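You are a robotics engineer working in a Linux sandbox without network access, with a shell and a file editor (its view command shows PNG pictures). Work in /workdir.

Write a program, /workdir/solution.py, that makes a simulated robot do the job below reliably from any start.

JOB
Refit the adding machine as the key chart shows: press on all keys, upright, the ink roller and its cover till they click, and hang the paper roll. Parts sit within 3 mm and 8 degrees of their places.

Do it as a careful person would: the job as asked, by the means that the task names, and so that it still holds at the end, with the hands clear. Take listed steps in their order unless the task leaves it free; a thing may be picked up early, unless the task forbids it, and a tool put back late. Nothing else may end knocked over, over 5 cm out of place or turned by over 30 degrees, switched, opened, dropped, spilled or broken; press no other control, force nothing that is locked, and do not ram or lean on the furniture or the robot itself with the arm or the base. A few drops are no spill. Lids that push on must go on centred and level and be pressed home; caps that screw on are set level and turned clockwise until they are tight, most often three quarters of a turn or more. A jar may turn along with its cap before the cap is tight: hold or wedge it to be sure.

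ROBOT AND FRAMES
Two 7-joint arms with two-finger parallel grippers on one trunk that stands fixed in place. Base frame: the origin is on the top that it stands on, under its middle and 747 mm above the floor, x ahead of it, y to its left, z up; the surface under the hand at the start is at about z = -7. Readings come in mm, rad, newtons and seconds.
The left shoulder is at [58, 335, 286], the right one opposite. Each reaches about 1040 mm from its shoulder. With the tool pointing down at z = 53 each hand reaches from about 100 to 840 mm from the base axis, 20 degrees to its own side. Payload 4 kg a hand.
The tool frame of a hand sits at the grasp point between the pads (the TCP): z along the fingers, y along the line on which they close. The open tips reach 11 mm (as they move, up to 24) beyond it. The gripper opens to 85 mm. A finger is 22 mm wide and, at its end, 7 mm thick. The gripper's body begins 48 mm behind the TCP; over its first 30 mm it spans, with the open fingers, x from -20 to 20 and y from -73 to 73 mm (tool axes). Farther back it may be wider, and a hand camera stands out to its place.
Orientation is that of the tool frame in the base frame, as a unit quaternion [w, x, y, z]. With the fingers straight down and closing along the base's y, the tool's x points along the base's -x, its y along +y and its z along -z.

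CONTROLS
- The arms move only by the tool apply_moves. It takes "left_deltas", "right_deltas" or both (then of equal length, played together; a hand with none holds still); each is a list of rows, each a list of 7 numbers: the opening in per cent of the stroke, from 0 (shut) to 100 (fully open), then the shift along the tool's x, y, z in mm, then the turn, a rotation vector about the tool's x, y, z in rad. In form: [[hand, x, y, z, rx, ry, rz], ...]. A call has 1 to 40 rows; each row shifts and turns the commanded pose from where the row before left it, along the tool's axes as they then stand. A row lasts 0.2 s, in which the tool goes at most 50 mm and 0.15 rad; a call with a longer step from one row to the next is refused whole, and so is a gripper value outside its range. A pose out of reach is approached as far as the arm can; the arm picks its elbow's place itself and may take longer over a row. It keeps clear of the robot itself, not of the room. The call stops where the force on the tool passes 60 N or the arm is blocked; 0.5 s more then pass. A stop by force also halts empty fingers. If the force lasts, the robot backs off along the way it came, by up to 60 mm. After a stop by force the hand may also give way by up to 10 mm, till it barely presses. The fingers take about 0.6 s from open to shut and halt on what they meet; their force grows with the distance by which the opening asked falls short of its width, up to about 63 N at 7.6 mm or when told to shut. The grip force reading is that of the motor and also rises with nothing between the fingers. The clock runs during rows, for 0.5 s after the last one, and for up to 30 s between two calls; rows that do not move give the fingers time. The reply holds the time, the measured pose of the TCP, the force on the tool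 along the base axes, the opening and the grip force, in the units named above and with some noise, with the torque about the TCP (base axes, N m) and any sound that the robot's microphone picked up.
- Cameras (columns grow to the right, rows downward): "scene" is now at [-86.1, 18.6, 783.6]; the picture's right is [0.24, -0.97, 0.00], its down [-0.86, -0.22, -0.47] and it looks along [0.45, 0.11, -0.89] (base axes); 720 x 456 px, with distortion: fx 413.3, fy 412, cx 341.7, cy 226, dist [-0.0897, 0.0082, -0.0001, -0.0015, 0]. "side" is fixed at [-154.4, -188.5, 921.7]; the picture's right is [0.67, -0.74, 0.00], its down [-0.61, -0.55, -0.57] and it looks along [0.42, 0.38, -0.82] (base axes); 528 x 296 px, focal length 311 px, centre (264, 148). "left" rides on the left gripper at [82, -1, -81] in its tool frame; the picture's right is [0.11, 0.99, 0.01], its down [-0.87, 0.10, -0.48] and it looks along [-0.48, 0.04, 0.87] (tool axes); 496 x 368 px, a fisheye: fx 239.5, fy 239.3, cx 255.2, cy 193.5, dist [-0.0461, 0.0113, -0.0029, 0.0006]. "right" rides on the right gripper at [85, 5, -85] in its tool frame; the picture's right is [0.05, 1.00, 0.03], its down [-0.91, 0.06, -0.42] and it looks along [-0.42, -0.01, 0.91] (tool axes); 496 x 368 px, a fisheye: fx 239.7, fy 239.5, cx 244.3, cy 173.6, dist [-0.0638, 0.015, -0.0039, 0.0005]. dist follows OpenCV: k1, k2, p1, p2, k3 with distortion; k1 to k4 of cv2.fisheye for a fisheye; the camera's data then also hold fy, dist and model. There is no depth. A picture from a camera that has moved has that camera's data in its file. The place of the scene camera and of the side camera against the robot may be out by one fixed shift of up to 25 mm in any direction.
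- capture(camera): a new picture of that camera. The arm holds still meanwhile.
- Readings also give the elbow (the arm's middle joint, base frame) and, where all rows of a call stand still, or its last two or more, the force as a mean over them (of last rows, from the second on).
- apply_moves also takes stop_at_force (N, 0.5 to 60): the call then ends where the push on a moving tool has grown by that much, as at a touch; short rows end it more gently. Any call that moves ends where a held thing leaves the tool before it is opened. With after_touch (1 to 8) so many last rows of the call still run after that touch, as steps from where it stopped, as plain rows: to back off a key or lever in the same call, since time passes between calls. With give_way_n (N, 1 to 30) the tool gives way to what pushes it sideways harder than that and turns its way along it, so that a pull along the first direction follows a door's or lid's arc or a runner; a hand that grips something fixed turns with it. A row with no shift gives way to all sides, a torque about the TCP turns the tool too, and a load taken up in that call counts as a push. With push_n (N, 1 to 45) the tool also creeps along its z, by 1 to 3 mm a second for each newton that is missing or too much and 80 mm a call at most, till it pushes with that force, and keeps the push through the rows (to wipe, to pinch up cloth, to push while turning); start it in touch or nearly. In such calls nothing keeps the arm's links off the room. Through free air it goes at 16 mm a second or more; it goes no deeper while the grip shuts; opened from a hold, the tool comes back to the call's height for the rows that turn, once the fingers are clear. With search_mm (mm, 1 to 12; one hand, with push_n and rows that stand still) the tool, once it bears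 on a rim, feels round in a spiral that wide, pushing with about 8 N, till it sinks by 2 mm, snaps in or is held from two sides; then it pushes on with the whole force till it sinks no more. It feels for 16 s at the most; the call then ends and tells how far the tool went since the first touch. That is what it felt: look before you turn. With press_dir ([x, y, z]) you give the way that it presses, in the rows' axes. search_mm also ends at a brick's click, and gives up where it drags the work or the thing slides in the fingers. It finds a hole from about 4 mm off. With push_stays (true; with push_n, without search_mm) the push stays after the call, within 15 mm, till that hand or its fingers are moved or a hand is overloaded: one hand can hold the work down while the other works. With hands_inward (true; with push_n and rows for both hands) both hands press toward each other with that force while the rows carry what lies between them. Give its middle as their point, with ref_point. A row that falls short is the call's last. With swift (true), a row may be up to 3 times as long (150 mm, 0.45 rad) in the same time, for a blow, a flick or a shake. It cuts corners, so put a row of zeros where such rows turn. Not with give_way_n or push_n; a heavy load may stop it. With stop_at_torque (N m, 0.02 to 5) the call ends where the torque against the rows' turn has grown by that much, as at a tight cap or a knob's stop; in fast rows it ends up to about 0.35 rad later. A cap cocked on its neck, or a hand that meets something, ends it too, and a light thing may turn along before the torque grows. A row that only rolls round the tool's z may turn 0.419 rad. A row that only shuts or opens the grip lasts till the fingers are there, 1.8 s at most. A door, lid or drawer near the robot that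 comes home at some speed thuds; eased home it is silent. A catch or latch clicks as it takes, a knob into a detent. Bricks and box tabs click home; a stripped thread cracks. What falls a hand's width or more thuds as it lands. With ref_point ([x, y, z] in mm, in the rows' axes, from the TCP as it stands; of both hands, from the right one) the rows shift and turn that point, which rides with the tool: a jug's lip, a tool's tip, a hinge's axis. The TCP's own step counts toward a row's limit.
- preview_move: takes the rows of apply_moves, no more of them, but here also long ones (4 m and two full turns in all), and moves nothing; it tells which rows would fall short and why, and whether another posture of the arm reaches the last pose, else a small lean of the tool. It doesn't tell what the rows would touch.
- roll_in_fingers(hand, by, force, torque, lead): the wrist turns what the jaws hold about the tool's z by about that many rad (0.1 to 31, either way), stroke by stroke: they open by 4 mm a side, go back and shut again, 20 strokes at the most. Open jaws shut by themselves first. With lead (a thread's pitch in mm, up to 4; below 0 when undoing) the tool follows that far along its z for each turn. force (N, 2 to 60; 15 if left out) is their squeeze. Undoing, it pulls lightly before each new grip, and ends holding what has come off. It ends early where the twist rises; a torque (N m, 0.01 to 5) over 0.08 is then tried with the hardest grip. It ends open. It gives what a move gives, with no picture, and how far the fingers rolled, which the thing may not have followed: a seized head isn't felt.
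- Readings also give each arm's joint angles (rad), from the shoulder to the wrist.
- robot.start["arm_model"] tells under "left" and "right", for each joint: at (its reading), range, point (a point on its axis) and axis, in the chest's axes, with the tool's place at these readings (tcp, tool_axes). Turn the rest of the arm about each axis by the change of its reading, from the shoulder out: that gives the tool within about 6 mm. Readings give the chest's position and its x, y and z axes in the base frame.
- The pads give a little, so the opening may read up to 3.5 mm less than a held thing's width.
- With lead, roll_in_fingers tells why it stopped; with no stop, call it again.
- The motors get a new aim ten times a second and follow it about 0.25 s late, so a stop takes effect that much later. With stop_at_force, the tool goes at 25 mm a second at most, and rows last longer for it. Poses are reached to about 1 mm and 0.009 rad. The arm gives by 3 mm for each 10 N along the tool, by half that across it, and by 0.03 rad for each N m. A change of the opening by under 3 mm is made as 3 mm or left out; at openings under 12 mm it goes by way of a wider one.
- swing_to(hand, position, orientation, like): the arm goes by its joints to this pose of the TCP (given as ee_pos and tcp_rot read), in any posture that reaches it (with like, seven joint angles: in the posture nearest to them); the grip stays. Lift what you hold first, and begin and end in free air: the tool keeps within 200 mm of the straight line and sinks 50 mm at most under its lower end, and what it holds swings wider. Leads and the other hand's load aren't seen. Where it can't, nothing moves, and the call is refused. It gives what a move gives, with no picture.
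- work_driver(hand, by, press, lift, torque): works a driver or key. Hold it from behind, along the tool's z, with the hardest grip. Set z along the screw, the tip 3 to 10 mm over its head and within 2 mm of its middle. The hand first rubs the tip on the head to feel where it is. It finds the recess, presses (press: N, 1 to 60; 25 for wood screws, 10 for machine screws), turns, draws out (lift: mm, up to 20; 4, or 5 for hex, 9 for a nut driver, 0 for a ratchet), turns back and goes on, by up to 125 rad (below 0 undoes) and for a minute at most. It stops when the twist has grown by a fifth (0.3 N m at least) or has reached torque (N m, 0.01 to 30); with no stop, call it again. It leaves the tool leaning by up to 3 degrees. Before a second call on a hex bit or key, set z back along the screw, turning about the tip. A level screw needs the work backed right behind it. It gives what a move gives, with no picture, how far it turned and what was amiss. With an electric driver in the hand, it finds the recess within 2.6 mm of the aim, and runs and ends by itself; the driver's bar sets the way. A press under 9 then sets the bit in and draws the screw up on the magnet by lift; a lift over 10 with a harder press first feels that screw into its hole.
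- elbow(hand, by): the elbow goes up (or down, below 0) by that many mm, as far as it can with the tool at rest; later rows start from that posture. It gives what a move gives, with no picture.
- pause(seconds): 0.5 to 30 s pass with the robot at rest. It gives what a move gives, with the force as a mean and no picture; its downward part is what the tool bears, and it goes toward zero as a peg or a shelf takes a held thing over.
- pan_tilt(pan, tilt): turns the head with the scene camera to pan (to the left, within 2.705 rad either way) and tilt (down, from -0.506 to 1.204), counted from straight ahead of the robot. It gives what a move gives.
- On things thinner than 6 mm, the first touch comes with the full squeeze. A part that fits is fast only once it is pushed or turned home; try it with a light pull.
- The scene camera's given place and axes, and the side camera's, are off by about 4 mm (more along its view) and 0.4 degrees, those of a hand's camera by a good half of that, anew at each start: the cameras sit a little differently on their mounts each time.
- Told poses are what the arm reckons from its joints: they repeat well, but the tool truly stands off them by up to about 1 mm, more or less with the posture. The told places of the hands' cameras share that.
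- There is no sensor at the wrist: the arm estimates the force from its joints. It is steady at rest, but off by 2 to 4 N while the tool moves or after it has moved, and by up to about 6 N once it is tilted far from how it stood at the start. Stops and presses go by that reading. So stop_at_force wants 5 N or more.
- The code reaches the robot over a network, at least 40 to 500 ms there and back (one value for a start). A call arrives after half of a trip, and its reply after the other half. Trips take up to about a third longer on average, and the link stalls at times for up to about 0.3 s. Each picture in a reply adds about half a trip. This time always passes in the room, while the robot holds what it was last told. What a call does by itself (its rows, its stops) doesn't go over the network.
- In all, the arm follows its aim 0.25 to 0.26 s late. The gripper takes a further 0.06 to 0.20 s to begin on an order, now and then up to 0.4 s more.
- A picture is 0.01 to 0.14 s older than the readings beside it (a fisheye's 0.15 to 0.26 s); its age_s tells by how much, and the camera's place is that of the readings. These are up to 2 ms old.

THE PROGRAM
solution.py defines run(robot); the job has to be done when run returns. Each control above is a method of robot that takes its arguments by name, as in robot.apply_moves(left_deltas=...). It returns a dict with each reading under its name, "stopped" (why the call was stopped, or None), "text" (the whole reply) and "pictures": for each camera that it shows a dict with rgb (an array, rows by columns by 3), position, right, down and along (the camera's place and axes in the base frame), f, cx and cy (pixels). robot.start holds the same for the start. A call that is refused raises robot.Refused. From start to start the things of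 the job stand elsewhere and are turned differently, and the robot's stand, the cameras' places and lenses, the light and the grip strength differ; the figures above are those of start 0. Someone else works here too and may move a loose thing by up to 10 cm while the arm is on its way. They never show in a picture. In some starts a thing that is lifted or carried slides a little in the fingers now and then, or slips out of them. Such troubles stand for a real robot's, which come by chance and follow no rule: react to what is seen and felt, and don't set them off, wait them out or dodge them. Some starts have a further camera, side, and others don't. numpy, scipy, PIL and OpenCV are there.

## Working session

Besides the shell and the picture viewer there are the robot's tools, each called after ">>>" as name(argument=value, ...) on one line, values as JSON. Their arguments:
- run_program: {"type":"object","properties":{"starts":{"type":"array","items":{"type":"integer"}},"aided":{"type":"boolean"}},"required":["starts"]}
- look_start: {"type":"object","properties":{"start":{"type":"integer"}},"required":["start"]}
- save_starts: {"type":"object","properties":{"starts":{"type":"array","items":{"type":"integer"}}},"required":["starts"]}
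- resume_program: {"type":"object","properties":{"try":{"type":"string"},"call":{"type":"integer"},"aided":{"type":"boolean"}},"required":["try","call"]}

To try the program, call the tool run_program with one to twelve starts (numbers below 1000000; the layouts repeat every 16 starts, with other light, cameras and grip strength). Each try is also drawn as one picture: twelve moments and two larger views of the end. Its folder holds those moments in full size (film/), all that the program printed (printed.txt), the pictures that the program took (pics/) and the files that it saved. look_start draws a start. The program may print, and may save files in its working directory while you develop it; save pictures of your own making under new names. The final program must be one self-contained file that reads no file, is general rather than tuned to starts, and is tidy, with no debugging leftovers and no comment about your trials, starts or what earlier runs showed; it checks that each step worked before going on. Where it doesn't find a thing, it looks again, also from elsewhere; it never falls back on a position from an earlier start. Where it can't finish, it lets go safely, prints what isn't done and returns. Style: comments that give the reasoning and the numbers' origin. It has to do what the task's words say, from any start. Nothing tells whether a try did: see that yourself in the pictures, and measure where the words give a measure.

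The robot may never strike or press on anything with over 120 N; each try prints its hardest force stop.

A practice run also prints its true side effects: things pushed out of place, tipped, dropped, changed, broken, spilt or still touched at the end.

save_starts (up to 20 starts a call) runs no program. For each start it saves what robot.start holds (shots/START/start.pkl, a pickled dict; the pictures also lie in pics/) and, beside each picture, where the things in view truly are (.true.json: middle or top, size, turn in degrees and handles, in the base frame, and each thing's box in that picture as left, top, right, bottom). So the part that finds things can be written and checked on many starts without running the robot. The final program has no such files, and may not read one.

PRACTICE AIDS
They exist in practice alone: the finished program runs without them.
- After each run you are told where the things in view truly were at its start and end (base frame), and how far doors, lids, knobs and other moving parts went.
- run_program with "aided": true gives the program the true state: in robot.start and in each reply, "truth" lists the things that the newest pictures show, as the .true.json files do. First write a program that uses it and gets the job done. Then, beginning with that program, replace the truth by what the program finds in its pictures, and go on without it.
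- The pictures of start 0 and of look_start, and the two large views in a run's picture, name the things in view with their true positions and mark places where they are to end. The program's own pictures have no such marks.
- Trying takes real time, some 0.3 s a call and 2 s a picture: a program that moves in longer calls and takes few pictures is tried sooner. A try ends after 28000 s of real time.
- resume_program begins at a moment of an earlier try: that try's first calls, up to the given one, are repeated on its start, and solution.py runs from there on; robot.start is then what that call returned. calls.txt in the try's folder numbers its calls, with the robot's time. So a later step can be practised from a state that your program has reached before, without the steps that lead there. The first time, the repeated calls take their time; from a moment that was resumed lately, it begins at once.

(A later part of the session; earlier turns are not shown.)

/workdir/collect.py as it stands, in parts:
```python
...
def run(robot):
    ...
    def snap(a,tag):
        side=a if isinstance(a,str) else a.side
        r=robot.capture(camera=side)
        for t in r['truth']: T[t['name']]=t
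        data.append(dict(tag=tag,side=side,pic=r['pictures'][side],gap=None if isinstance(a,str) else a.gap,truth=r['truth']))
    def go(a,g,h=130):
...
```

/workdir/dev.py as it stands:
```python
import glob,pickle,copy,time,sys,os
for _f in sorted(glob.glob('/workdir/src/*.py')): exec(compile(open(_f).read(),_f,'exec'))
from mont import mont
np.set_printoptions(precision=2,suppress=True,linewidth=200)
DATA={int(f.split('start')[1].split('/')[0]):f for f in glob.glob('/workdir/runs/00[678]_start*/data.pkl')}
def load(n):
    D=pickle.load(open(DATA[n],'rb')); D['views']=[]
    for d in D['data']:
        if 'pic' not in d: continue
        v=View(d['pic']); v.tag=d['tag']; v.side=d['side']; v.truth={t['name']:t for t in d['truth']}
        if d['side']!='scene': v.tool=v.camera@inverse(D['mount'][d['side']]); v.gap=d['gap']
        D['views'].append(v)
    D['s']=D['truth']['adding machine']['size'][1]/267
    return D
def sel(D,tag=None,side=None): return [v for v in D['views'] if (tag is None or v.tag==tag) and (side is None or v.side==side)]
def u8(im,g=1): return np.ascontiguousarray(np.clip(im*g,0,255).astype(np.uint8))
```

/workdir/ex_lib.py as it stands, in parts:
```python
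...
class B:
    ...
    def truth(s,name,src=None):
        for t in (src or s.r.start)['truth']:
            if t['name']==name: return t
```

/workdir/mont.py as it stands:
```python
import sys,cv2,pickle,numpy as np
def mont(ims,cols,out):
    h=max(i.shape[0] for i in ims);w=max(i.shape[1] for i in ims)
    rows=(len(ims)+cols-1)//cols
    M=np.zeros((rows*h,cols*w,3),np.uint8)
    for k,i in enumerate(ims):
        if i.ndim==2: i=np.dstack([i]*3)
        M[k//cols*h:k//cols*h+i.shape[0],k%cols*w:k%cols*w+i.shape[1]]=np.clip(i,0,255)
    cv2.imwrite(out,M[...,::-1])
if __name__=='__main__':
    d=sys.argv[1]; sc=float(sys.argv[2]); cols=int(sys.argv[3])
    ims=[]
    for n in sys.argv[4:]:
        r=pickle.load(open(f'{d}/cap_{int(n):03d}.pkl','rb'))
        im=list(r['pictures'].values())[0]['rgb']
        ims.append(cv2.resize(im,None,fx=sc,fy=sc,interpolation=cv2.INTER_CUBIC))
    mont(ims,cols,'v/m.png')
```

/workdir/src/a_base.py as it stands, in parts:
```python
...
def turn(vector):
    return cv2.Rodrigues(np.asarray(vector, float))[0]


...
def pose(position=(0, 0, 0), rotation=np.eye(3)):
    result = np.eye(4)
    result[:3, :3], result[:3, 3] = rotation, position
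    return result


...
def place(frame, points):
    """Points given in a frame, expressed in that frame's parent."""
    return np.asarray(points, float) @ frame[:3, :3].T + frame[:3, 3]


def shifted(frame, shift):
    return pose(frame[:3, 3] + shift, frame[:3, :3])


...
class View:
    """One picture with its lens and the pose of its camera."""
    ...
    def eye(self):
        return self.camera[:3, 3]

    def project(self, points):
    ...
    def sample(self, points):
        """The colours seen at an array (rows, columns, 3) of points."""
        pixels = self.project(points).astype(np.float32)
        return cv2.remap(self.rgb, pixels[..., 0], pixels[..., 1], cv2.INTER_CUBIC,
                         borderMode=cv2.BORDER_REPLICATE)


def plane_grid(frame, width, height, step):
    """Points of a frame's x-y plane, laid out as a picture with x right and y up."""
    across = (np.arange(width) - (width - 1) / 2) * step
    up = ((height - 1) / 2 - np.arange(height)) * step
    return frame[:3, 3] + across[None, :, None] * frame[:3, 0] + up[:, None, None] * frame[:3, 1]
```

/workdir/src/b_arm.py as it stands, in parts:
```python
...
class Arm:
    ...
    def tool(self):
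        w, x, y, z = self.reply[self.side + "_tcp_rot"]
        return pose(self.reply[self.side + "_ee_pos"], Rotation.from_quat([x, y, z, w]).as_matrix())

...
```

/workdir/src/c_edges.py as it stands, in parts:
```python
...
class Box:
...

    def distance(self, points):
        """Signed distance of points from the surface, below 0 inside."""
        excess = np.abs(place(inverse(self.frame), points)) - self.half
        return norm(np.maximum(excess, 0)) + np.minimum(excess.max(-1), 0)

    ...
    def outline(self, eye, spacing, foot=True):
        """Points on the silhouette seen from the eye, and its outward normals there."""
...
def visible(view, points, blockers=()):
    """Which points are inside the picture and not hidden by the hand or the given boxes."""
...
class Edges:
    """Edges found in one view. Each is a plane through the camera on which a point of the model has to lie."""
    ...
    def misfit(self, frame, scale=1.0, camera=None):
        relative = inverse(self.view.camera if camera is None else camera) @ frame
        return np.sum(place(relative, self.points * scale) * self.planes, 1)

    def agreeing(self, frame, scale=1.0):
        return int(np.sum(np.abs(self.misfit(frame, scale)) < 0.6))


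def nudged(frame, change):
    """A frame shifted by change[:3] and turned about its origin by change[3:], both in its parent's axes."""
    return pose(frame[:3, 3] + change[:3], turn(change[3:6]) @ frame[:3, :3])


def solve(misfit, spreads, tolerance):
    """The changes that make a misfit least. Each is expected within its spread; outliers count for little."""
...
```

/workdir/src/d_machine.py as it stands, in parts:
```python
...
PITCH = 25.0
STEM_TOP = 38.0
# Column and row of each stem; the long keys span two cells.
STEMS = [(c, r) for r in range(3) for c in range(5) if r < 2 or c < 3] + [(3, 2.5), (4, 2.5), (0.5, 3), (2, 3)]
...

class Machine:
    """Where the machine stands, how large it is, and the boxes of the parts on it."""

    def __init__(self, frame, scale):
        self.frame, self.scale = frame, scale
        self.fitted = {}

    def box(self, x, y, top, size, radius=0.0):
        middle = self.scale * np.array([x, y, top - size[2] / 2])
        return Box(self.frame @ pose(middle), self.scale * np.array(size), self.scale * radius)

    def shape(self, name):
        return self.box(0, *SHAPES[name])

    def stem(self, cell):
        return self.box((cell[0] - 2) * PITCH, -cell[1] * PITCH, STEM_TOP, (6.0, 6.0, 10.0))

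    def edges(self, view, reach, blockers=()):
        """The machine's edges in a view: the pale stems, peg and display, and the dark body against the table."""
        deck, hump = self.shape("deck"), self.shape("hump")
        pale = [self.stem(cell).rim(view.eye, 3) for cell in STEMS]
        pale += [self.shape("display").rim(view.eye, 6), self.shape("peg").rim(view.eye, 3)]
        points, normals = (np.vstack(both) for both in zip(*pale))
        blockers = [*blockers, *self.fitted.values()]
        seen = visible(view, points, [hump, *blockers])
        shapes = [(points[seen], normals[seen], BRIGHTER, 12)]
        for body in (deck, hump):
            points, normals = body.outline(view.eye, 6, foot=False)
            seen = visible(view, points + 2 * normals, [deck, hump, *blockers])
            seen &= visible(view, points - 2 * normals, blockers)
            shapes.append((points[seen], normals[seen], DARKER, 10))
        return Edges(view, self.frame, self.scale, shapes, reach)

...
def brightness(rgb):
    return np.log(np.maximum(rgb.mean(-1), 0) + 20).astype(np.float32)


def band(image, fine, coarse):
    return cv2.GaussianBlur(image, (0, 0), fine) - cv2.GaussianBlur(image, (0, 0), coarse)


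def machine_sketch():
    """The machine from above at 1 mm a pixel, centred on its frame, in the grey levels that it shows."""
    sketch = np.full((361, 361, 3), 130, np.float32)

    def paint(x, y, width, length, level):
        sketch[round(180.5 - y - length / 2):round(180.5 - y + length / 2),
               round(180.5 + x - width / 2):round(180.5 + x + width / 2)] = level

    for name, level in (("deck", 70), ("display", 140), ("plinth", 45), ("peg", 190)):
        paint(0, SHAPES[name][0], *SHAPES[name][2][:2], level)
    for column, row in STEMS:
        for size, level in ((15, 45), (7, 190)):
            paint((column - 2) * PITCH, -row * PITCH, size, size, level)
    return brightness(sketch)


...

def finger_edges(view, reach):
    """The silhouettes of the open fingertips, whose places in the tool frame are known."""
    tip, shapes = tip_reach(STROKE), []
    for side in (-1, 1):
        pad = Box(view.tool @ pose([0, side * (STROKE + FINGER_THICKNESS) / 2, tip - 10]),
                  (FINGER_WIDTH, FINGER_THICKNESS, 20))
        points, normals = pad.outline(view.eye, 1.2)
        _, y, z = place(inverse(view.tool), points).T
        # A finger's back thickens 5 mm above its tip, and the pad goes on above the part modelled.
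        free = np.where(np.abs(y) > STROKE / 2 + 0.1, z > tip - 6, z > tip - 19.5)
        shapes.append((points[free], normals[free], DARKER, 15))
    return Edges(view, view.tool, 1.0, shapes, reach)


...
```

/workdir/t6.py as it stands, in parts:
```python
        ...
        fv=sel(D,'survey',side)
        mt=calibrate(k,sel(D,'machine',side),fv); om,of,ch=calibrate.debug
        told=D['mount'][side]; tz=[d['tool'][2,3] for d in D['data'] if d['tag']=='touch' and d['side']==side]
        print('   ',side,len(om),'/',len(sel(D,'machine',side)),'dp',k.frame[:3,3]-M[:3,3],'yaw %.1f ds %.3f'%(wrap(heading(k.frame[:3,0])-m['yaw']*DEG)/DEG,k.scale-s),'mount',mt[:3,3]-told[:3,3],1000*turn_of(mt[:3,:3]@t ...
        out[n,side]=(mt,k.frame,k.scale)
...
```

View /workdir/v/m.png

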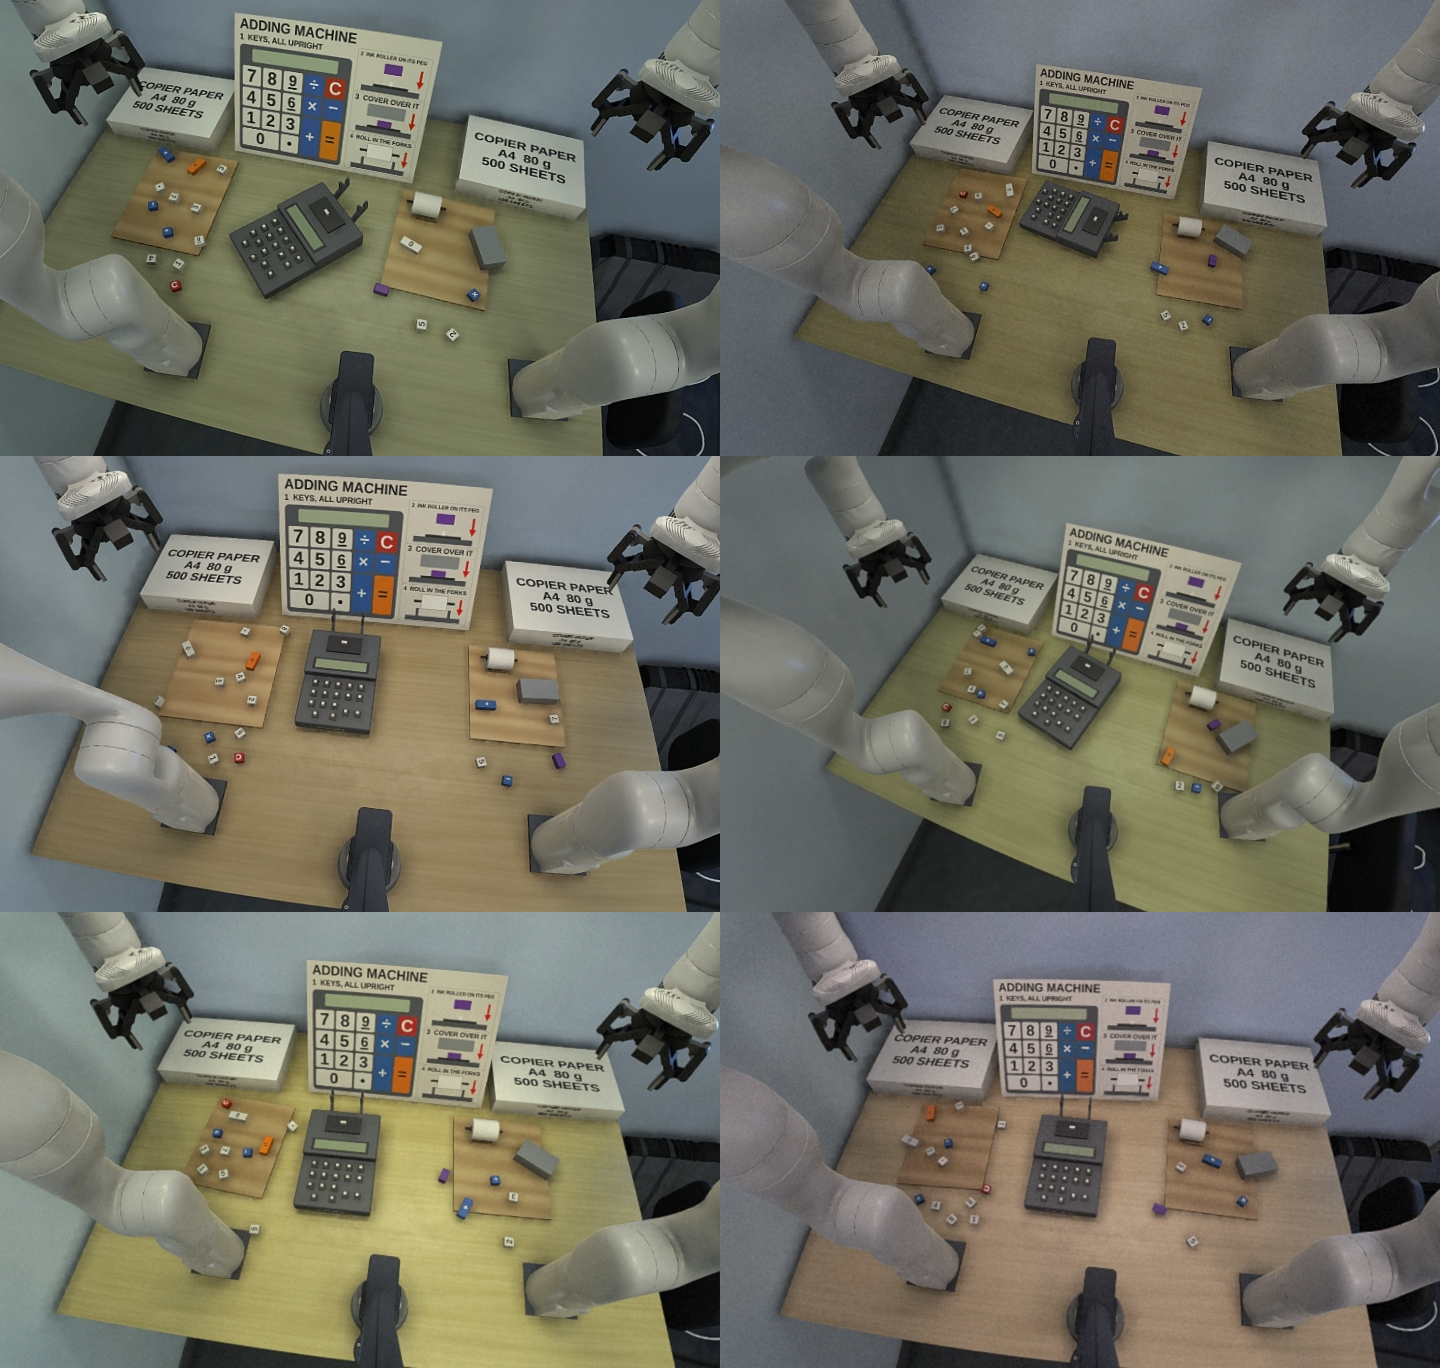

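```bash
cd /workdir && python - <<'E'
s=open('src/d_machine.py').read()
a=s.index('def machine_sketch'); b=s.index('def finger_edges')
new='''def sketch(boxes, eye, centre, size, step):
    """Boxes in flat grey levels, as the eye sees them on a level plane round a centre."""
    canvas = np.full((3 * size, 3 * size), 130, np.float32)
    for box, level in boxes:
        corners = box.corners()
        flat = eye + (corners - eye) * ((centre[2] - eye[2]) / (corners[:, 2:] - eye[2])) - centre
        pixels = flat[:, :2] * [3 / step, -3 / step] + (3 * size - 1) / 2
        cv2.fillConvexPoly(canvas, cv2.convexHull(np.round(pixels).astype(np.int32)), level)
    return cv2.resize(canvas, (size, size), interpolation=cv2.INTER_AREA)[..., None]


def spot_machine(view, around, span, headings, scales, step):
    """Slides sketches of the machine over a view. Returns the best correlation and its machine."""
    size, side = int(280 / step), int((280 + 2 * span) / step)
    centre = around + Z * STEM_TOP
    grid = plane_grid(pose(centre), side, side, step)
    picture = band(brightness(view.sample(grid)), 0.7, 5)
    picture *= cv2.erode(visible(view, grid).astype(np.uint8), np.ones((5, 5), np.uint8))
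    best = (-1.0, None)
    for angle, scale in itertools.product(headings, scales):
        machine = Machine(pose(around, turn(Z * angle)), scale)
        drawn = band(brightness(sketch(machine.shades(), view.eye, centre, size, step)), 0.9, 5)
        _, score, _, (column, row) = cv2.minMaxLoc(cv2.matchTemplate(picture, drawn, cv2.TM_CCOEFF_NORMED))
        if score > best[0]:
            middle = (side - size) / 2
            machine.frame = shifted(machine.frame, step * np.array([column - middle, middle - row, 0]))
            best = (score, machine)
    return best


'''
s=s[:a]+new+s[b:]
s=s.replace('''    def edges(self, view''','''    def shades(self):
        """The boxes that make up the bare machine, from the bottom up, with the grey levels that they show."""
        body = [(self.shape(name), level) for name, level in
                (("deck", 65), ("hump", 65), ("display", 130), ("plinth", 45), ("peg", 150))]
        plates = [(self.box((c - 2) * PITCH, -r * PITCH, 28.0, (13.0, 13.0, 2.0)), 40) for c, r in STEMS]
        return body + plates + [(self.box((c - 2) * PITCH, -r * PITCH, STEM_TOP, (6.0, 6.0, 2.0)), 170) for c, r in STEMS]

    def edges(self, view''')
open('src/d_machine.py','w').write(s)
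s=open('src/c_edges.py').read()
s=s.replace('''    def distance(self, points):''','''    def corners(self):
        return place(self.frame, self.half * list(itertools.product((-1, 1), repeat=3)))

    def distance(self, points):''')
open('src/c_edges.py','w').write(s)
E
python t6.py
```

```text
0 scene 0.56 [7.54 8.69 1.  ] 1.0 t 0.1
    left 5 / 5 dp [-0.05 -0.24  2.75] yaw 0.2 ds -0.004 mount [ 0.5  -1.43 -4.62] [-1.51 -3.44 -1.75] sag 0.19 fing 350 460 touch [-0.88] t 0.7
    right 4 / 4 dp [ 0.14 -0.71  3.27] yaw 0.5 ds -0.007 mount [-1.6   1.13 -5.22] [ 3.58  2.78 -3.55] sag 0.20 fing 190 276 touch [-1.38] t 0.5
1 scene 0.41 [-5.93 -2.76  0.  ] -3.0 t 0.1
    left 4 / 4 dp [ 0.18 -0.77  6.6 ] yaw -0.4 ds -0.017 mount [ 1.42  1.68 -1.99] [ 1.29 -4.4   2.78] sag 0.23 fing 359 460 touch [-3.5] t 0.5
    right 4 / 4 dp [-0.46 -1.01  1.2 ] yaw -0.2 ds 0.006 mount [ 1.56 -1.29 -2.  ] [ 0.42 -4.19  3.04] sag 0.14 fing 211 276 touch [0.98] t 0.5
2 scene 0.61 [1.22 7.37 1.  ] 1.0 t 0.1
    right 4 / 4 dp [0.45 0.6  3.66] yaw 0.5 ds -0.002 mount [-2.18 -3.2   1.34] [-4.81 -5.09  1.22] sag 0.15 fing 216 276 touch [-1.09] t 0.5
3 scene 0.40 [ 2.05 -4.37 -2.  ] 2.0 t 0.1
    left 5 / 5 dp [-0.23 -0.51  2.74] yaw -0.1 ds 0.002 mount [-0.44 -0.94  2.  ] [-3.07  2.27  1.88] sag 0.33 fing 349 460 touch [0.26] t 0.6
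    right 5 / 5 dp [ 0.09 -0.48  4.69] yaw -0.1 ds -0.010 mount [-0.5  -0.9   0.61] [-4.36 -1.86  1.85] sag 0.32 fing 217 276 touch [-1.74] t 0.6
5 scene 0.56 [10.87  0.7  -4.  ] -1.0 t 0.1
    left 5 / 5 dp [0.27 0.77 3.78] yaw -0.5 ds -0.009 mount [ 0.93 -0.2  -2.28] [5.4 2.2 7.7] sag 0.44 fing 364 460 touch [-1.19] t 0.6
    right 5 / 5 dp [0.46 0.8  4.67] yaw -0.4 ds -0.011 mount [-0.28 -1.53  1.33] [-0.88 -0.1  -2.2 ] sag 0.43 fing 224 276 touch [-1.97] t 0.6
6 scene 0.75 [7.97 0.34 0.  ] 1.0 t 0.1
    left 5 / 5 dp [ 0.23 -0.05  4.66] yaw 0.2 ds -0.011 mount [-2.53  2.15  0.81] [-1.27 -4.16  3.57] sag 0.53 fing 359 460 touch [-1.58] t 0.6
    right 5 / 5 dp [0.7  0.55 4.6 ] yaw -0.3 ds -0.010 mount [-2.26  1.67  0.63] [-0.25 -2.75  6.64] sag 0.37 fing 221 276 touch [-1.49] t 0.6
9 scene 0.68 [8.36 1.16 2.  ] 2.0 t 0.1
    left 5 / 5 dp [-0.3   1.13  4.5 ] yaw 0.3 ds -0.007 mount [ 0.99  1.64 -0.63] [ 0.62 -2.26  2.2 ] sag 0.30 fing 353 460 touch [-1.21] t 0.6
    right 5 / 5 dp [0.66 0.79 4.63] yaw 0.2 ds -0.008 mount [ 0.54  0.43 -2.13] [-2.06  1.62 -2.74] sag 0.45 fing 184 276 touch [-1.32] t 0.6
10 scene 0.37 [1.  6.9 0. ] 0.0 t 0.1
    left 3 / 3 dp [ 0.85 -0.17  4.21] yaw 0.4 ds -0.006 mount [-1.43  3.56  6.44] [-2.53  2.52 -1.83] sag 0.28 fing 356 460 touch [-1.06] t 0.4
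    right 2 / 2 dp [-1.01  0.89  9.82] yaw 0.5 ds -0.034 mount [-3.6  -0.89  0.61] [-5.37  1.57 -1.36] sag 0.08 fing 179 276 touch [-6.1] t 0.2
12 scene 0.55 [13.89 -3.92  2.  ] 3.0 t 0.1
    left 4 / 4 dp [-0.02  0.63  6.63] yaw 0.1 ds -0.016 mount [-0.3   2.04  0.81] [-1.49  5.63  3.8 ] sag 0.19 fing 361 460 touch [-2.97] t 0.5
    right 4 / 4 dp [0.07 0.42 6.09] yaw 0.0 ds -0.016 mount [-2.08 -0.69 -0.58] [-0.29  3.32  5.15] sag 0.30 fing 199 276 touch [-2.55] t 0.5
13 scene 0.60 [14.   -3.41  0.  ] 0.0 t 0.1
    left 5 / 5 dp [ 0.4  -0.26  3.66] yaw -0.3 ds -0.006 mount [-1.03  2.98  1.5 ] [-0.01  2.14  0.09] sag 0.49 fing 370 460 touch [-1.47] t 0.6
    right 5 / 5 dp [ 0.42 -0.06  3.76] yaw -0.5 ds -0.006 mount [-0.05 -1.84 -2.15] [-0.36 -1.88  9.8 ] sag 0.30 fing 222 276 touch [-1.25] t 0.6
```

```bash
cd /workdir && cat > t8.py <<'E'
# refine the machine's dimensions over all data (true scale, pose per view from stems only)
from dev import *
cal=pickle.load(open('cal.pkl','rb'))
obs=[];zs=[]
for n in sorted(DATA):
    D=load(n); s=D['s']; m=D['truth']['adding machine']
    print(n,m['foot_top_z'],m['size'],sorted(t['foot_top_z'][0] for t in D['truth'].values()))
    for side in ('left','right'):
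        if (n,side) not in cal: continue
        mt,fr,sc=cal[n,side]
        for v in sel(D,'machine',side)+sel(D,'hover',side):
            v.camera=v.tool@mt
            k=Machine(shifted(fr,Z*(sc-s)*200),s)
            for reach in (2.5,1.5,1,1):
                pale=[k.stem(c).rim(v.eye,3) for c in STEMS]; p,nr=(np.vstack(b) for b in zip(*pale)); ok=visible(v,p,[k.shape('hump')])
                e=Edges(v,k.frame,s,[(p[ok],nr[ok],BRIGHTER,12)],reach)
                k.frame=nudged(k.frame,solve(lambda c:e.misfit(nudged(k.frame,c),s),[5,5,5,0,0,.1],reach/3))
            if e.agreeing(k.frame,s)>50: obs.append((v,k)); zs.append((n,k.frame[2,3]-m['foot_top_z'][0],v.tag))
print(len(obs),np.mean([z[1] for z in zs]),np.std([z[1] for z in zs]))
def fit(name,kind,col,least):
    y,top,size,rad=SHAPES[name]; p=np.array([y,top,size[0],size[1]])
    for reach in (3,2,1.5,1):
        A=[];b=[]
        for v,k in obs:
            box=k.box(0,p[0],p[1],(p[2],p[3],size[2]),rad)
            pts,nr=box.rim(v.eye,4) if kind=='rim' else box.outline(v.eye,4,foot=False)
            ok=visible(v,pts+2*nr,[k.shape('hump'),k.shape('deck')] if kind!='rim' else [])
            e=Edges(v,k.frame,k.scale,[(pts[ok],nr[ok],col,least)],reach)
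            N=e.planes@v.camera[:3,:3].T@k.frame[:3,:3]; q=e.points
            A.append(k.scale*np.column_stack([N[:,1],N[:,2],N[:,0]*q[:,0]/p[2],N[:,1]*(q[:,1]-p[0])/p[3]])); b.append(e.misfit(k.frame,k.scale))
        A=np.vstack(A);b=np.concatenate(b)
        c=solve(lambda c:A@c+b,[5,5,5,5],reach/3); p=p+c
    r=A@c+b; print(name,p,len(b),np.mean(abs(r)<.6),np.median(abs(r)))
fit('display','rim',BRIGHTER,12);fit('peg','rim',BRIGHTER,12);fit('plinth','out',DARKER,4);fit('deck','out',DARKER,10);fit('hump','out',DARKER,10)
ims=[]
for v,k in obs[::23][:4]:
    im=cv2.resize(u8(v.rgb,1.3),None,fx=1.5,fy=1.5,interpolation=cv2.INTER_CUBIC); ims.append(im)
mont(ims,2,'v/m.png')
E
python t8.py
```

```text
0 [-7.0, 75.0] [160.0, 267.0, 82.0] [-7.0, -7.0, -7.0, -7.0, -7.0, -7.0, -7.0, -4.0, 1.0, 1.0, 1.0, 1.0, 1.0, 1.0, 1.0, 1.0]
1 [-6.0, 73.0] [154.0, 256.0, 79.0] [-6.0, -6.0, -6.0, -6.0, -6.0, -6.0, -6.0, -6.0, -3.0, 2.0, 2.0, 2.0, 2.0, 2.0, 2.0, 2.0]
2 [-7.0, 69.0] [149.0, 248.0, 76.0] [-7.0, -7.0, -7.0, -7.0, -7.0, -7.0, -7.0, -7.0, -7.0, -4.0, 0.0, 0.0, 1.0, 1.0, 1.0, 1.0]
3 [-4.0, 81.0] [166.0, 277.0, 85.0] [-4.0, -4.0, -4.0, -4.0, -4.0, -4.0, -4.0, -4.0, 0.0, 4.0, 4.0, 4.0, 4.0, 4.0, 4.0, 4.0]
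5 [-2.0, 81.0] [163.0, 273.0, 84.0] [-2.0, -2.0, -2.0, -2.0, 2.0, 5.0, 5.0, 5.0, 5.0, 5.0, 5.0, 5.0, 5.0, 6.0, 6.0, 6.0]
6 [-6.0, 73.0] [156.0, 260.0, 80.0] [-6.0, -6.0, -6.0, -6.0, -6.0, -6.0, -6.0, -6.0, -6.0, -3.0, 1.0, 1.0, 1.0, 2.0, 2.0, 2.0]
9 [-8.0, 74.0] [159.0, 266.0, 82.0] [-8.0, -8.0, -8.0, -8.0, -8.0, -8.0, -8.0, -8.0, -8.0, -4.0, 0.0, 0.0, 0.0, 0.0, 0.0, 0.0]
10 [-6.0, 72.0] [152.0, 254.0, 78.0] [-6.0, -6.0, -6.0, -6.0, -6.0, -6.0, -3.0, 1.0, 1.0, 1.0, 2.0, 2.0, 2.0, 2.0, 2.0, 2.0]
12 [-8.0, 69.0] [149.0, 249.0, 76.0] [-8.0, -8.0, -8.0, -8.0, -8.0, -8.0, -8.0, -5.0, 0.0, 0.0, 0.0, 0.0, 0.0, 0.0, 0.0, 0.0]
13 [-6.0, 76.0] [160.0, 268.0, 82.0] [-6.0, -6.0, -6.0, -6.0, -6.0, -6.0, -6.0, -3.0, 2.0, 2.0, 2.0, 2.0, 2.0, 2.0, 2.0, 2.0]
118 2.3165413095850673 0.4803689409122432
display [ 42.97  44.98 112.24  22.31] 7076 0.9998586772187676 0.09614141312252353
peg [96.   58.18 12.19  6.22] 644 0.9813664596273292 0.14931809430953571
plinth [96.29 49.18 78.02 41.23] 2423 0.9434585224927775 0.19236846901074942
deck [ 17.04  26.66 159.71 223.74] 9935 0.9899345747357826 0.09754196054924975
hump [ 77.5   42.78 159.64 114.83] 5539 0.9729192995125474 0.1374029420860155
```

View /workdir/v/m.png

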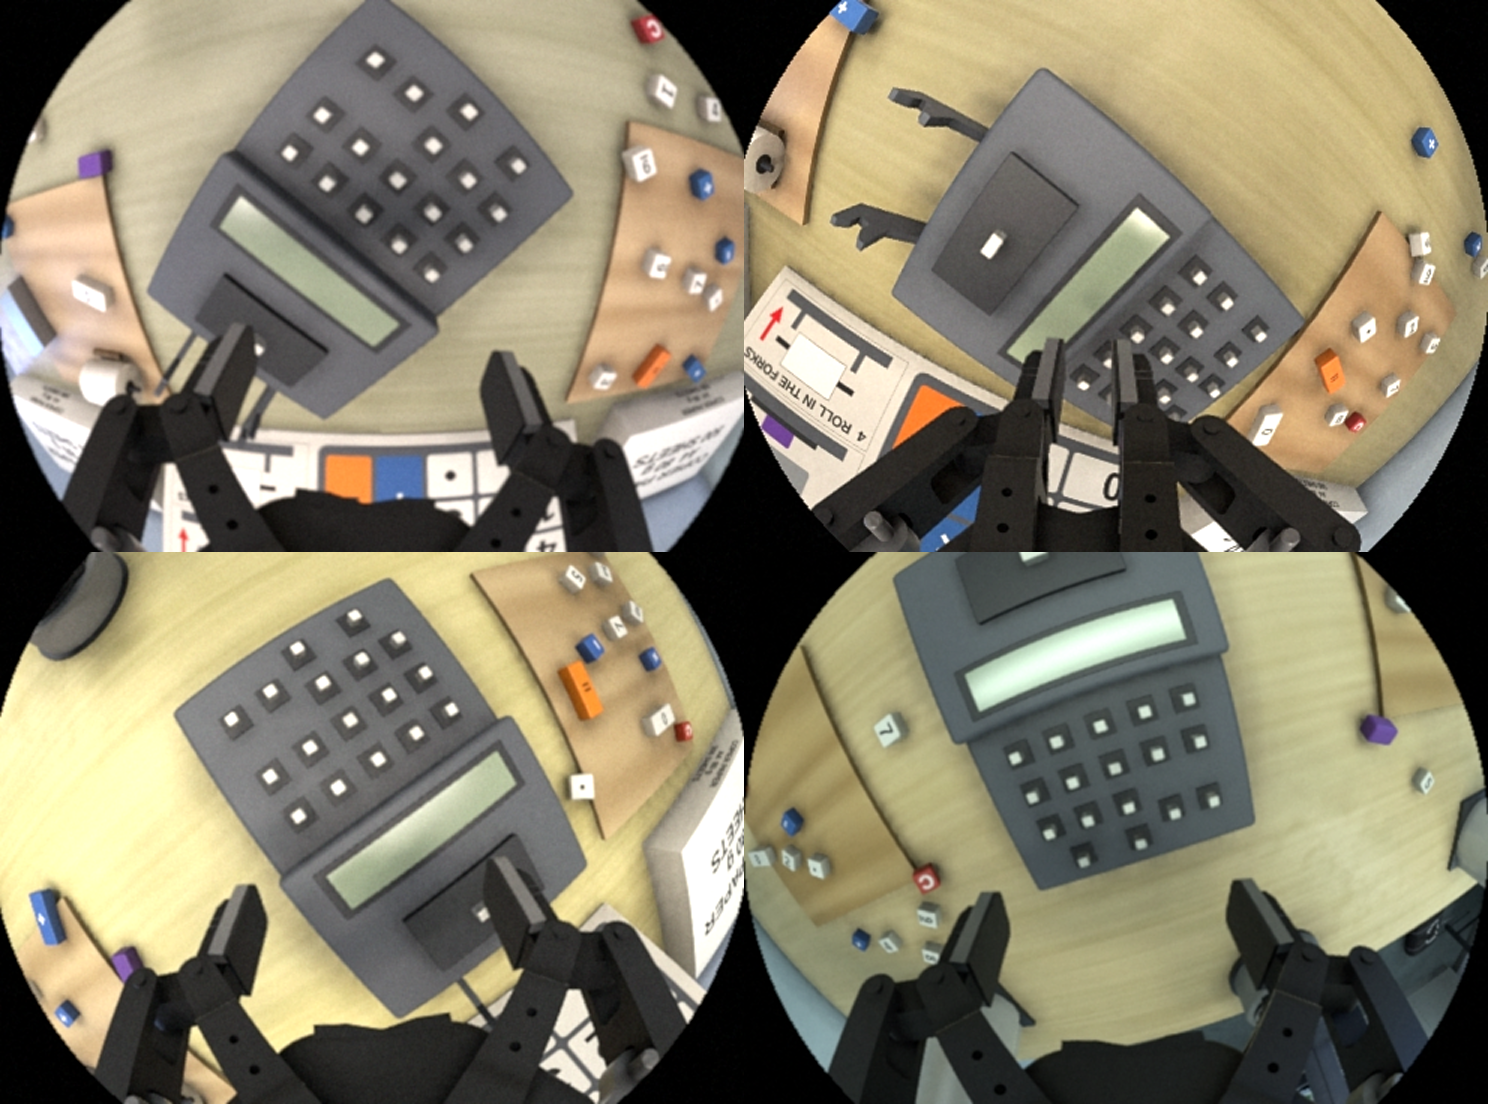

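```bash
cd /workdir && python - <<'E'
s=open('src/d_machine.py').read()
s=s.replace('STEM_TOP = 38.0','STEM_TOP = 40.3')
a=s.index('    "deck":'); b=s.index('}\n\n\nclass Machine')
s=s[:a]+'''    "deck": (17.0, 29.0, (159.7, 223.7, 29.0), 3.0),
    "hump": (77.5, 45.1, (159.7, 114.8, 45.1), 3.0),
    "display": (43.0, 47.3, (112.2, 22.3, 1.0), 0.0),
    "plinth": (96.0, 51.4, (78.0, 42.0, 6.3), 0.0),
    "peg": (96.0, 60.4, (12.1, 6.1, 9.0), 0.0),
'''+s[b:]
s=s.replace('-r * PITCH, 28.0,','-r * PITCH, 31.0,')
open('src/d_machine.py','w').write(s)
s=open('t6.py').read()
s=s.replace("sel(D,'machine',side),fv)","sel(D,'machine',side)+sel(D,'hover',side)+fv[1:3],fv)").replace('45*k.scale','47.3*k.scale')
open('t6.py','w').write(s)
E
python t6.py | grep -v scene | cut -c1-60,140-200
cat > t9.py <<'E'
from dev import *
cal=pickle.load(open('cal.pkl','rb'))
ims=[]
for n in (1,3,6,9,12):
    D=load(n); row=[]
    for v in D['views']:
        if 'keycap' not in v.tag: continue
        v.camera=v.tool@cal[n,v.side][0]
        t=v.truth.get(v.tag) or D['truth'][v.tag]
        p=v.project(np.array(t['centre']))
        row.append((-(t['foot_top_z'][1]-t['foot_top_z'][0]),v.tag,len(row),cv2.resize(u8(cv2.getRectSubPix(v.rgb,(80,80),tuple(p))),None,fx=1.8,fy=1.8,interpolation=cv2.INTER_CUBIC)))
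    row.sort(key=lambda r:r[:3]); ims+=[r[3] for r in row[:10]]
mont(ims,10,'v/m.png')
E
python t9.py
```

```text
    left 9 / 5 dp [ 0.02 -0.22 -0.25] yaw 0.2 ds -0.003 moun1.3
    right 7 / 4 dp [ 0.19 -0.78 -0.28] yaw 0.3 ds -0.003 mou 1.1
    left 8 / 4 dp [ 0.18 -0.93  0.7 ] yaw -0.2 ds -0.001 mou 1.1
    right 8 / 4 dp [-0.44 -0.89 -0.14] yaw -0.2 ds 0.001 mou 1.1
    right 7 / 4 dp [0.55 0.6  0.87] yaw 0.4 ds 0.000 mount [1
    left 8 / 5 dp [-0.13 -0.44  0.78] yaw -0.0 ds -0.002 mou 1.2
    right 8 / 5 dp [ 0.24 -0.65  0.61] yaw -0.0 ds -0.003 mo t 1.2
    left 8 / 5 dp [0.4  0.91 1.07] yaw -0.4 ds -0.009 mount 
    right 8 / 5 dp [0.69 0.75 0.42] yaw -0.4 ds -0.004 mount1.2
    left 7 / 5 dp [ 0.32 -0.02  2.26] yaw 0.1 ds -0.012 moun 1.2
    right 8 / 5 dp [0.97 0.49 0.74] yaw 0.0 ds -0.004 mount .2
    left 8 / 5 dp [-0.2   1.4   1.46] yaw 0.2 ds -0.006 moun 1.3
    right 8 / 5 dp [0.69 0.91 0.87] yaw 0.3 ds -0.003 mount .2
    left 7 / 3 dp [ 0.81 -0.37  0.76] yaw 0.3 ds -0.001 moun
    right 4 / 2 dp [-1.11  0.01  1.39] yaw 0.3 ds -0.007 mout 0.8
    left 6 / 4 dp [-0.32  0.67  2.1 ] yaw 0.2 ds -0.007 moun 1.1
    right 8 / 4 dp [-0.1   0.24  0.88] yaw 0.3 ds -0.004 mout 1.1
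    left 7 / 5 dp [ 0.46 -0.21  1.89] yaw -0.2 ds -0.010 mout 1.2
    right 8 / 5 dp [ 0.61 -0.09  0.04] yaw -0.3 ds -0.001 mo t 1.2
```

View /workdir/v/m.png

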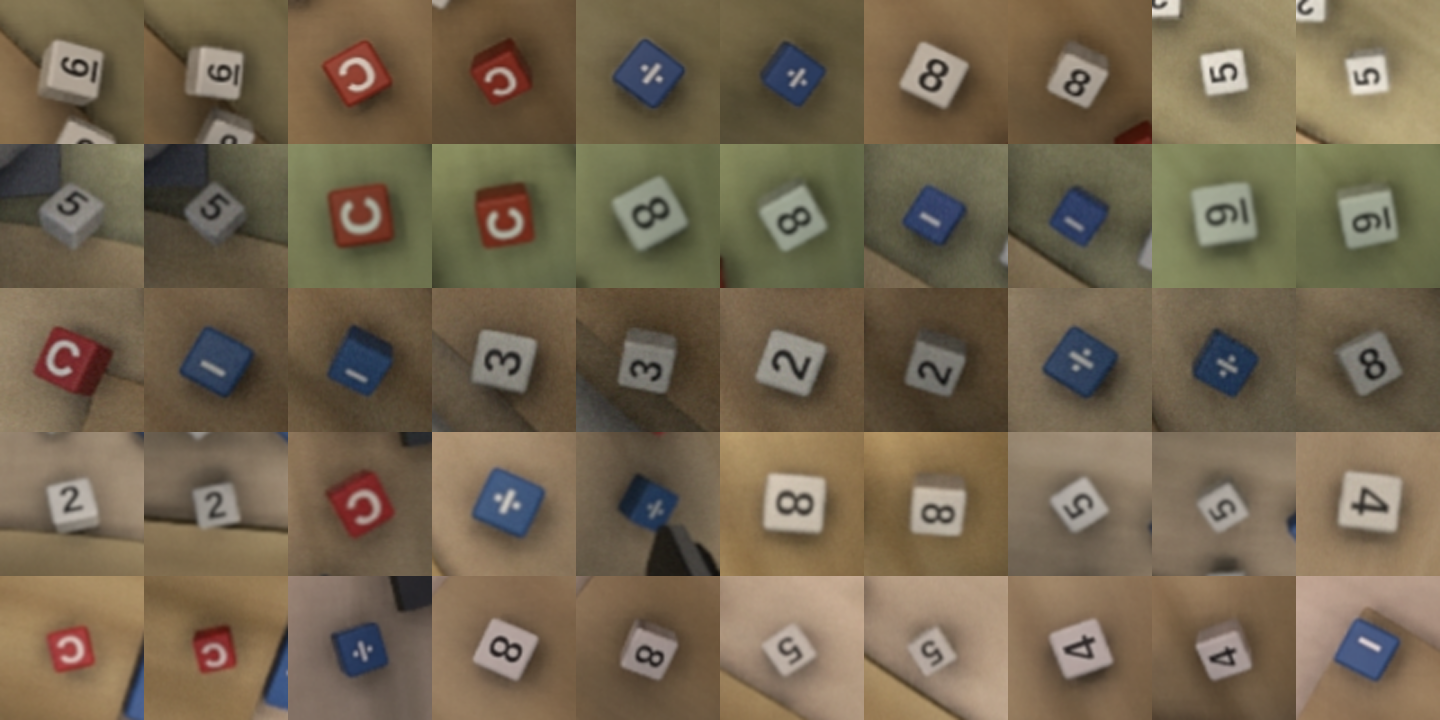

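```bash
cd /workdir && cat > t10.py <<'E'
from dev import *
ims=[]
for n in range(16):
    S=pickle.load(open(f'shots/{n}/start.pkl','rb')); 
    import json
    T=json.load(open(glob.glob(f'shots/{n}/pics/*scene.true.json')[0]))
    T=T if isinstance(T,list) else T.get('things',T)
    v=sel(load(n),'scene')[0] if n in DATA else View(S['pictures']['scene'])
    g=plane_grid(pose([440,430,5],turn(-Z*math.pi/2)),360,300,1.0)
    im=u8(v.sample(g),1.3); cv2.putText(im,str(n),(5,25),0,.8,(255,0,0),2); ims.append(im)
mont(ims,4,'v/m.png')
E
python t10.py
```

```text
(no output)
```

View /workdir/v/m.png

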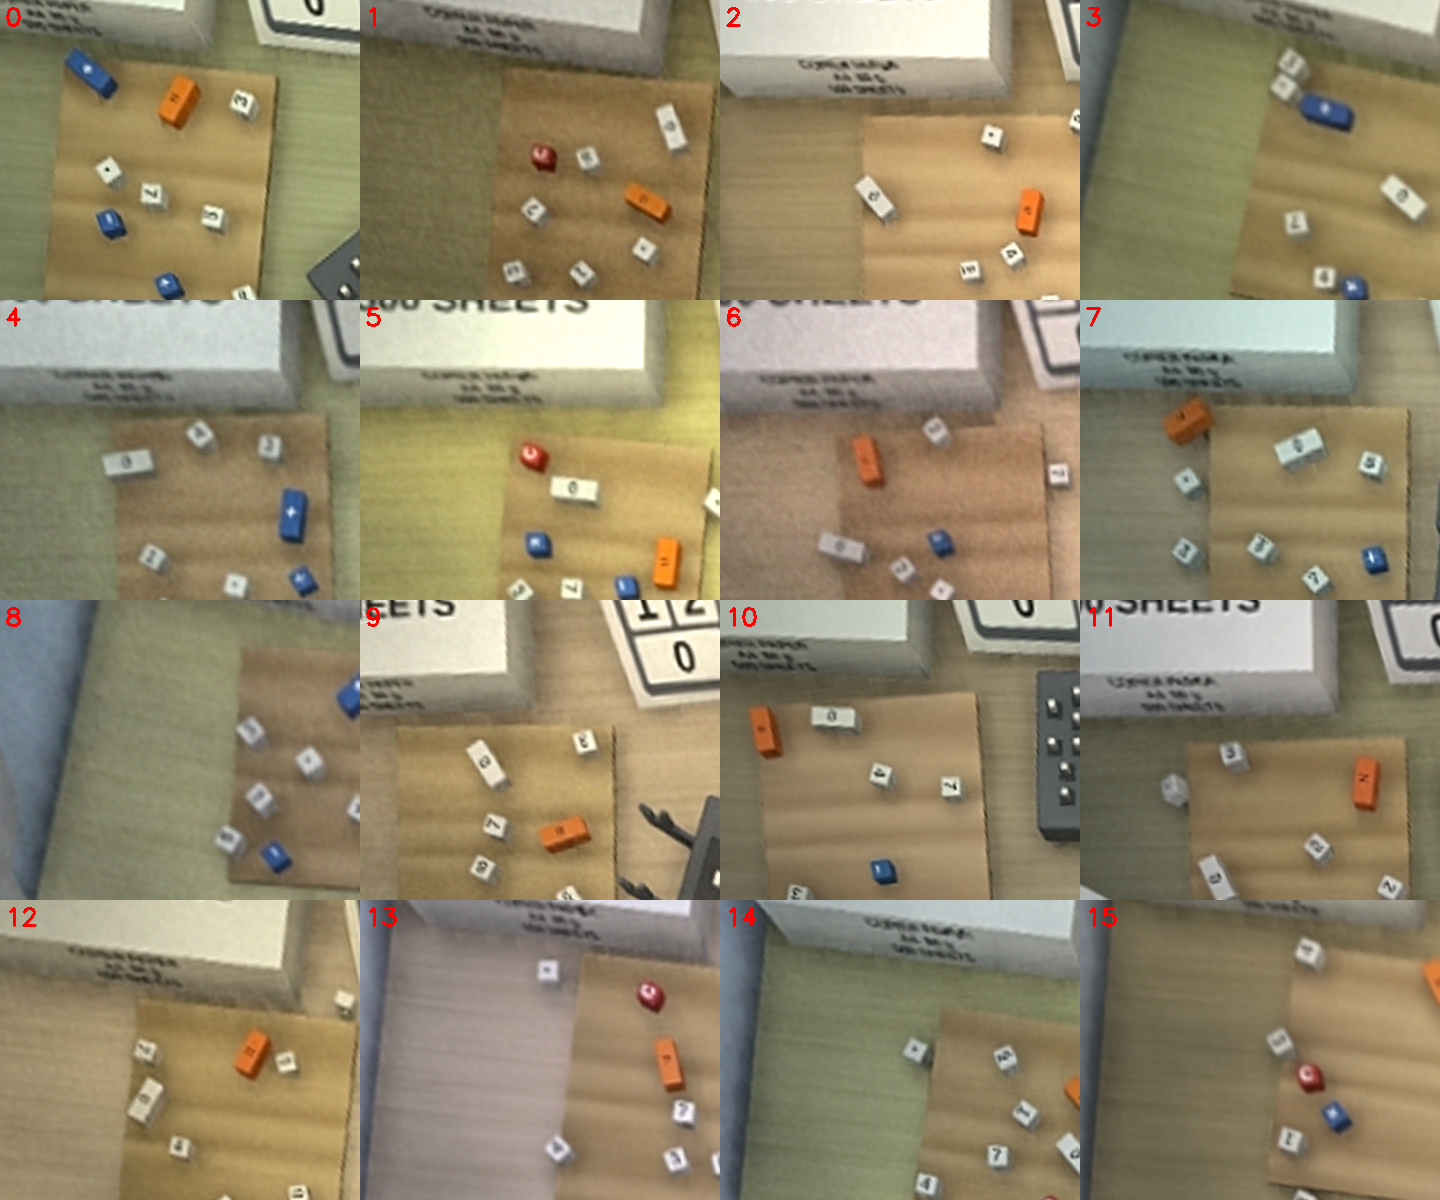

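```bash
cd /workdir && cat >> dev.py <<'E'
def calibrated(n):
    cal=pickle.load(open('/workdir/cal.pkl','rb')); D=load(n); D['machine']={}
    D['views']=[v for v in D['views'] if v.side=='scene' or (n,v.side) in cal]
    for v in D['views']:
        if v.side!='scene': v.camera=v.tool@cal[n,v.side][0]
    for side in ('left','right'):
        if (n,side) in cal: _,fr,sc=cal[n,side]; D['machine'][side]=Machine(shifted(fr,Z*(sc-D['s'])*200),D['s'])
    D['z']=D['machine']['right'].frame[2,3]
    return D
E
cat > t11.py <<'E'
from dev import *
def warmth(c): return np.log((c[...,0]+4)/(c[...,2]+4))
ims=[]
for n in sorted(DATA):
    D=calibrated(n)
    for side,k in D['machine'].items():
        o=[]
        for v in sel(D,'machine',side)+sel(D,'survey',side)[:2]:
            def col(p):
                p=place(k.frame,np.array(p,float)*k.scale); ok=visible(v,p,[Box(b.frame,b.half*2-2) for b in (k.shape('hump'),k.shape('deck'))])
                return np.median(v.sample(p[None])[0][ok],0) if ok.any() else np.full(3,np.nan)
            body=col([[x,y,29] for x in (-70,70) for y in range(-80,0,5)]); stem=col([[(c-2)*25,-r*25,40.3] for c,r in STEMS])
            tab=col([[x,-125,0] for x in range(-80,80,10)]+[[x,y,0] for x in(-105,105) for y in range(-90,100,10)])
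            o.append('%.2f/%.2f/%.2f'%(warmth(body),warmth(stem),warmth(tab)))
        print(n,side[0],' '.join(o[:2]+o[-2:]))
    if n in (13,12,9):
        for v in sel(D,'survey','left')[:1]+sel(D,'survey','right')[1:2]:
            w=warmth(cv2.GaussianBlur(v.rgb,(0,0),1)); ims+=[u8(v.rgb)[::1,::1],cv2.applyColorMap(u8((w+.4)*200),cv2.COLORMAP_TURBO)[...,::-1]]
mont([cv2.resize(i,None,fx=.8,fy=.8) for i in ims],4,'v/m.png')
E
python t11.py
```

```text
0 l -0.02/0.08/0.22 -0.01/0.08/0.23 nan/nan/0.21 -0.01/0.08/0.23
0 r 0.02/0.17/0.32 0.03/0.15/0.31 nan/nan/nan nan/nan/nan
1 l 0.06/0.17/0.50 0.05/0.15/0.52 nan/nan/nan 0.07/0.17/0.47
1 r -0.01/0.12/0.45 0.00/0.12/0.44 nan/nan/nan 0.01/0.09/0.47
2 r -0.04/0.08/0.38 -0.05/0.07/0.37 nan/nan/nan nan/nan/0.40
3 l -0.03/0.09/0.36 -0.04/0.09/0.35 nan/nan/nan -0.02/nan/0.31
3 r -0.08/0.05/0.30 -0.08/0.05/0.30 nan/nan/nan nan/nan/0.26
5 l -0.02/0.09/0.36 -0.02/0.09/0.40 nan/nan/nan nan/nan/0.38
5 r 0.10/0.23/0.56 0.09/0.22/0.53 nan/nan/nan nan/nan/0.57
6 l -0.03/0.09/0.36 -0.03/0.08/0.37 nan/nan/nan nan/nan/0.37
6 r -0.12/-0.01/0.30 -0.13/0.01/0.28 nan/nan/nan nan/nan/0.29
9 l 0.05/0.17/0.40 0.04/0.17/0.41 nan/nan/nan nan/nan/0.38
9 r 0.02/0.12/0.32 0.01/0.11/0.31 nan/nan/nan nan/nan/0.34
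10 l -0.05/0.09/0.36 -0.03/0.09/0.33 nan/nan/0.33 -0.04/0.08/0.35
10 r 0.00/0.13/0.41 0.00/0.13/0.40 nan/nan/nan nan/nan/nan
12 l 0.01/0.16/0.27 0.02/0.13/0.29 nan/nan/nan nan/nan/0.25
12 r 0.02/0.14/0.35 0.02/0.16/0.33 nan/nan/0.33 0.03/0.14/0.33
13 l 0.03/0.17/0.32 0.02/0.16/0.32 nan/nan/nan nan/nan/nan
13 r 0.01/0.13/0.25 0.02/0.14/0.27 nan/nan/nan 0.02/0.14/0.28
```

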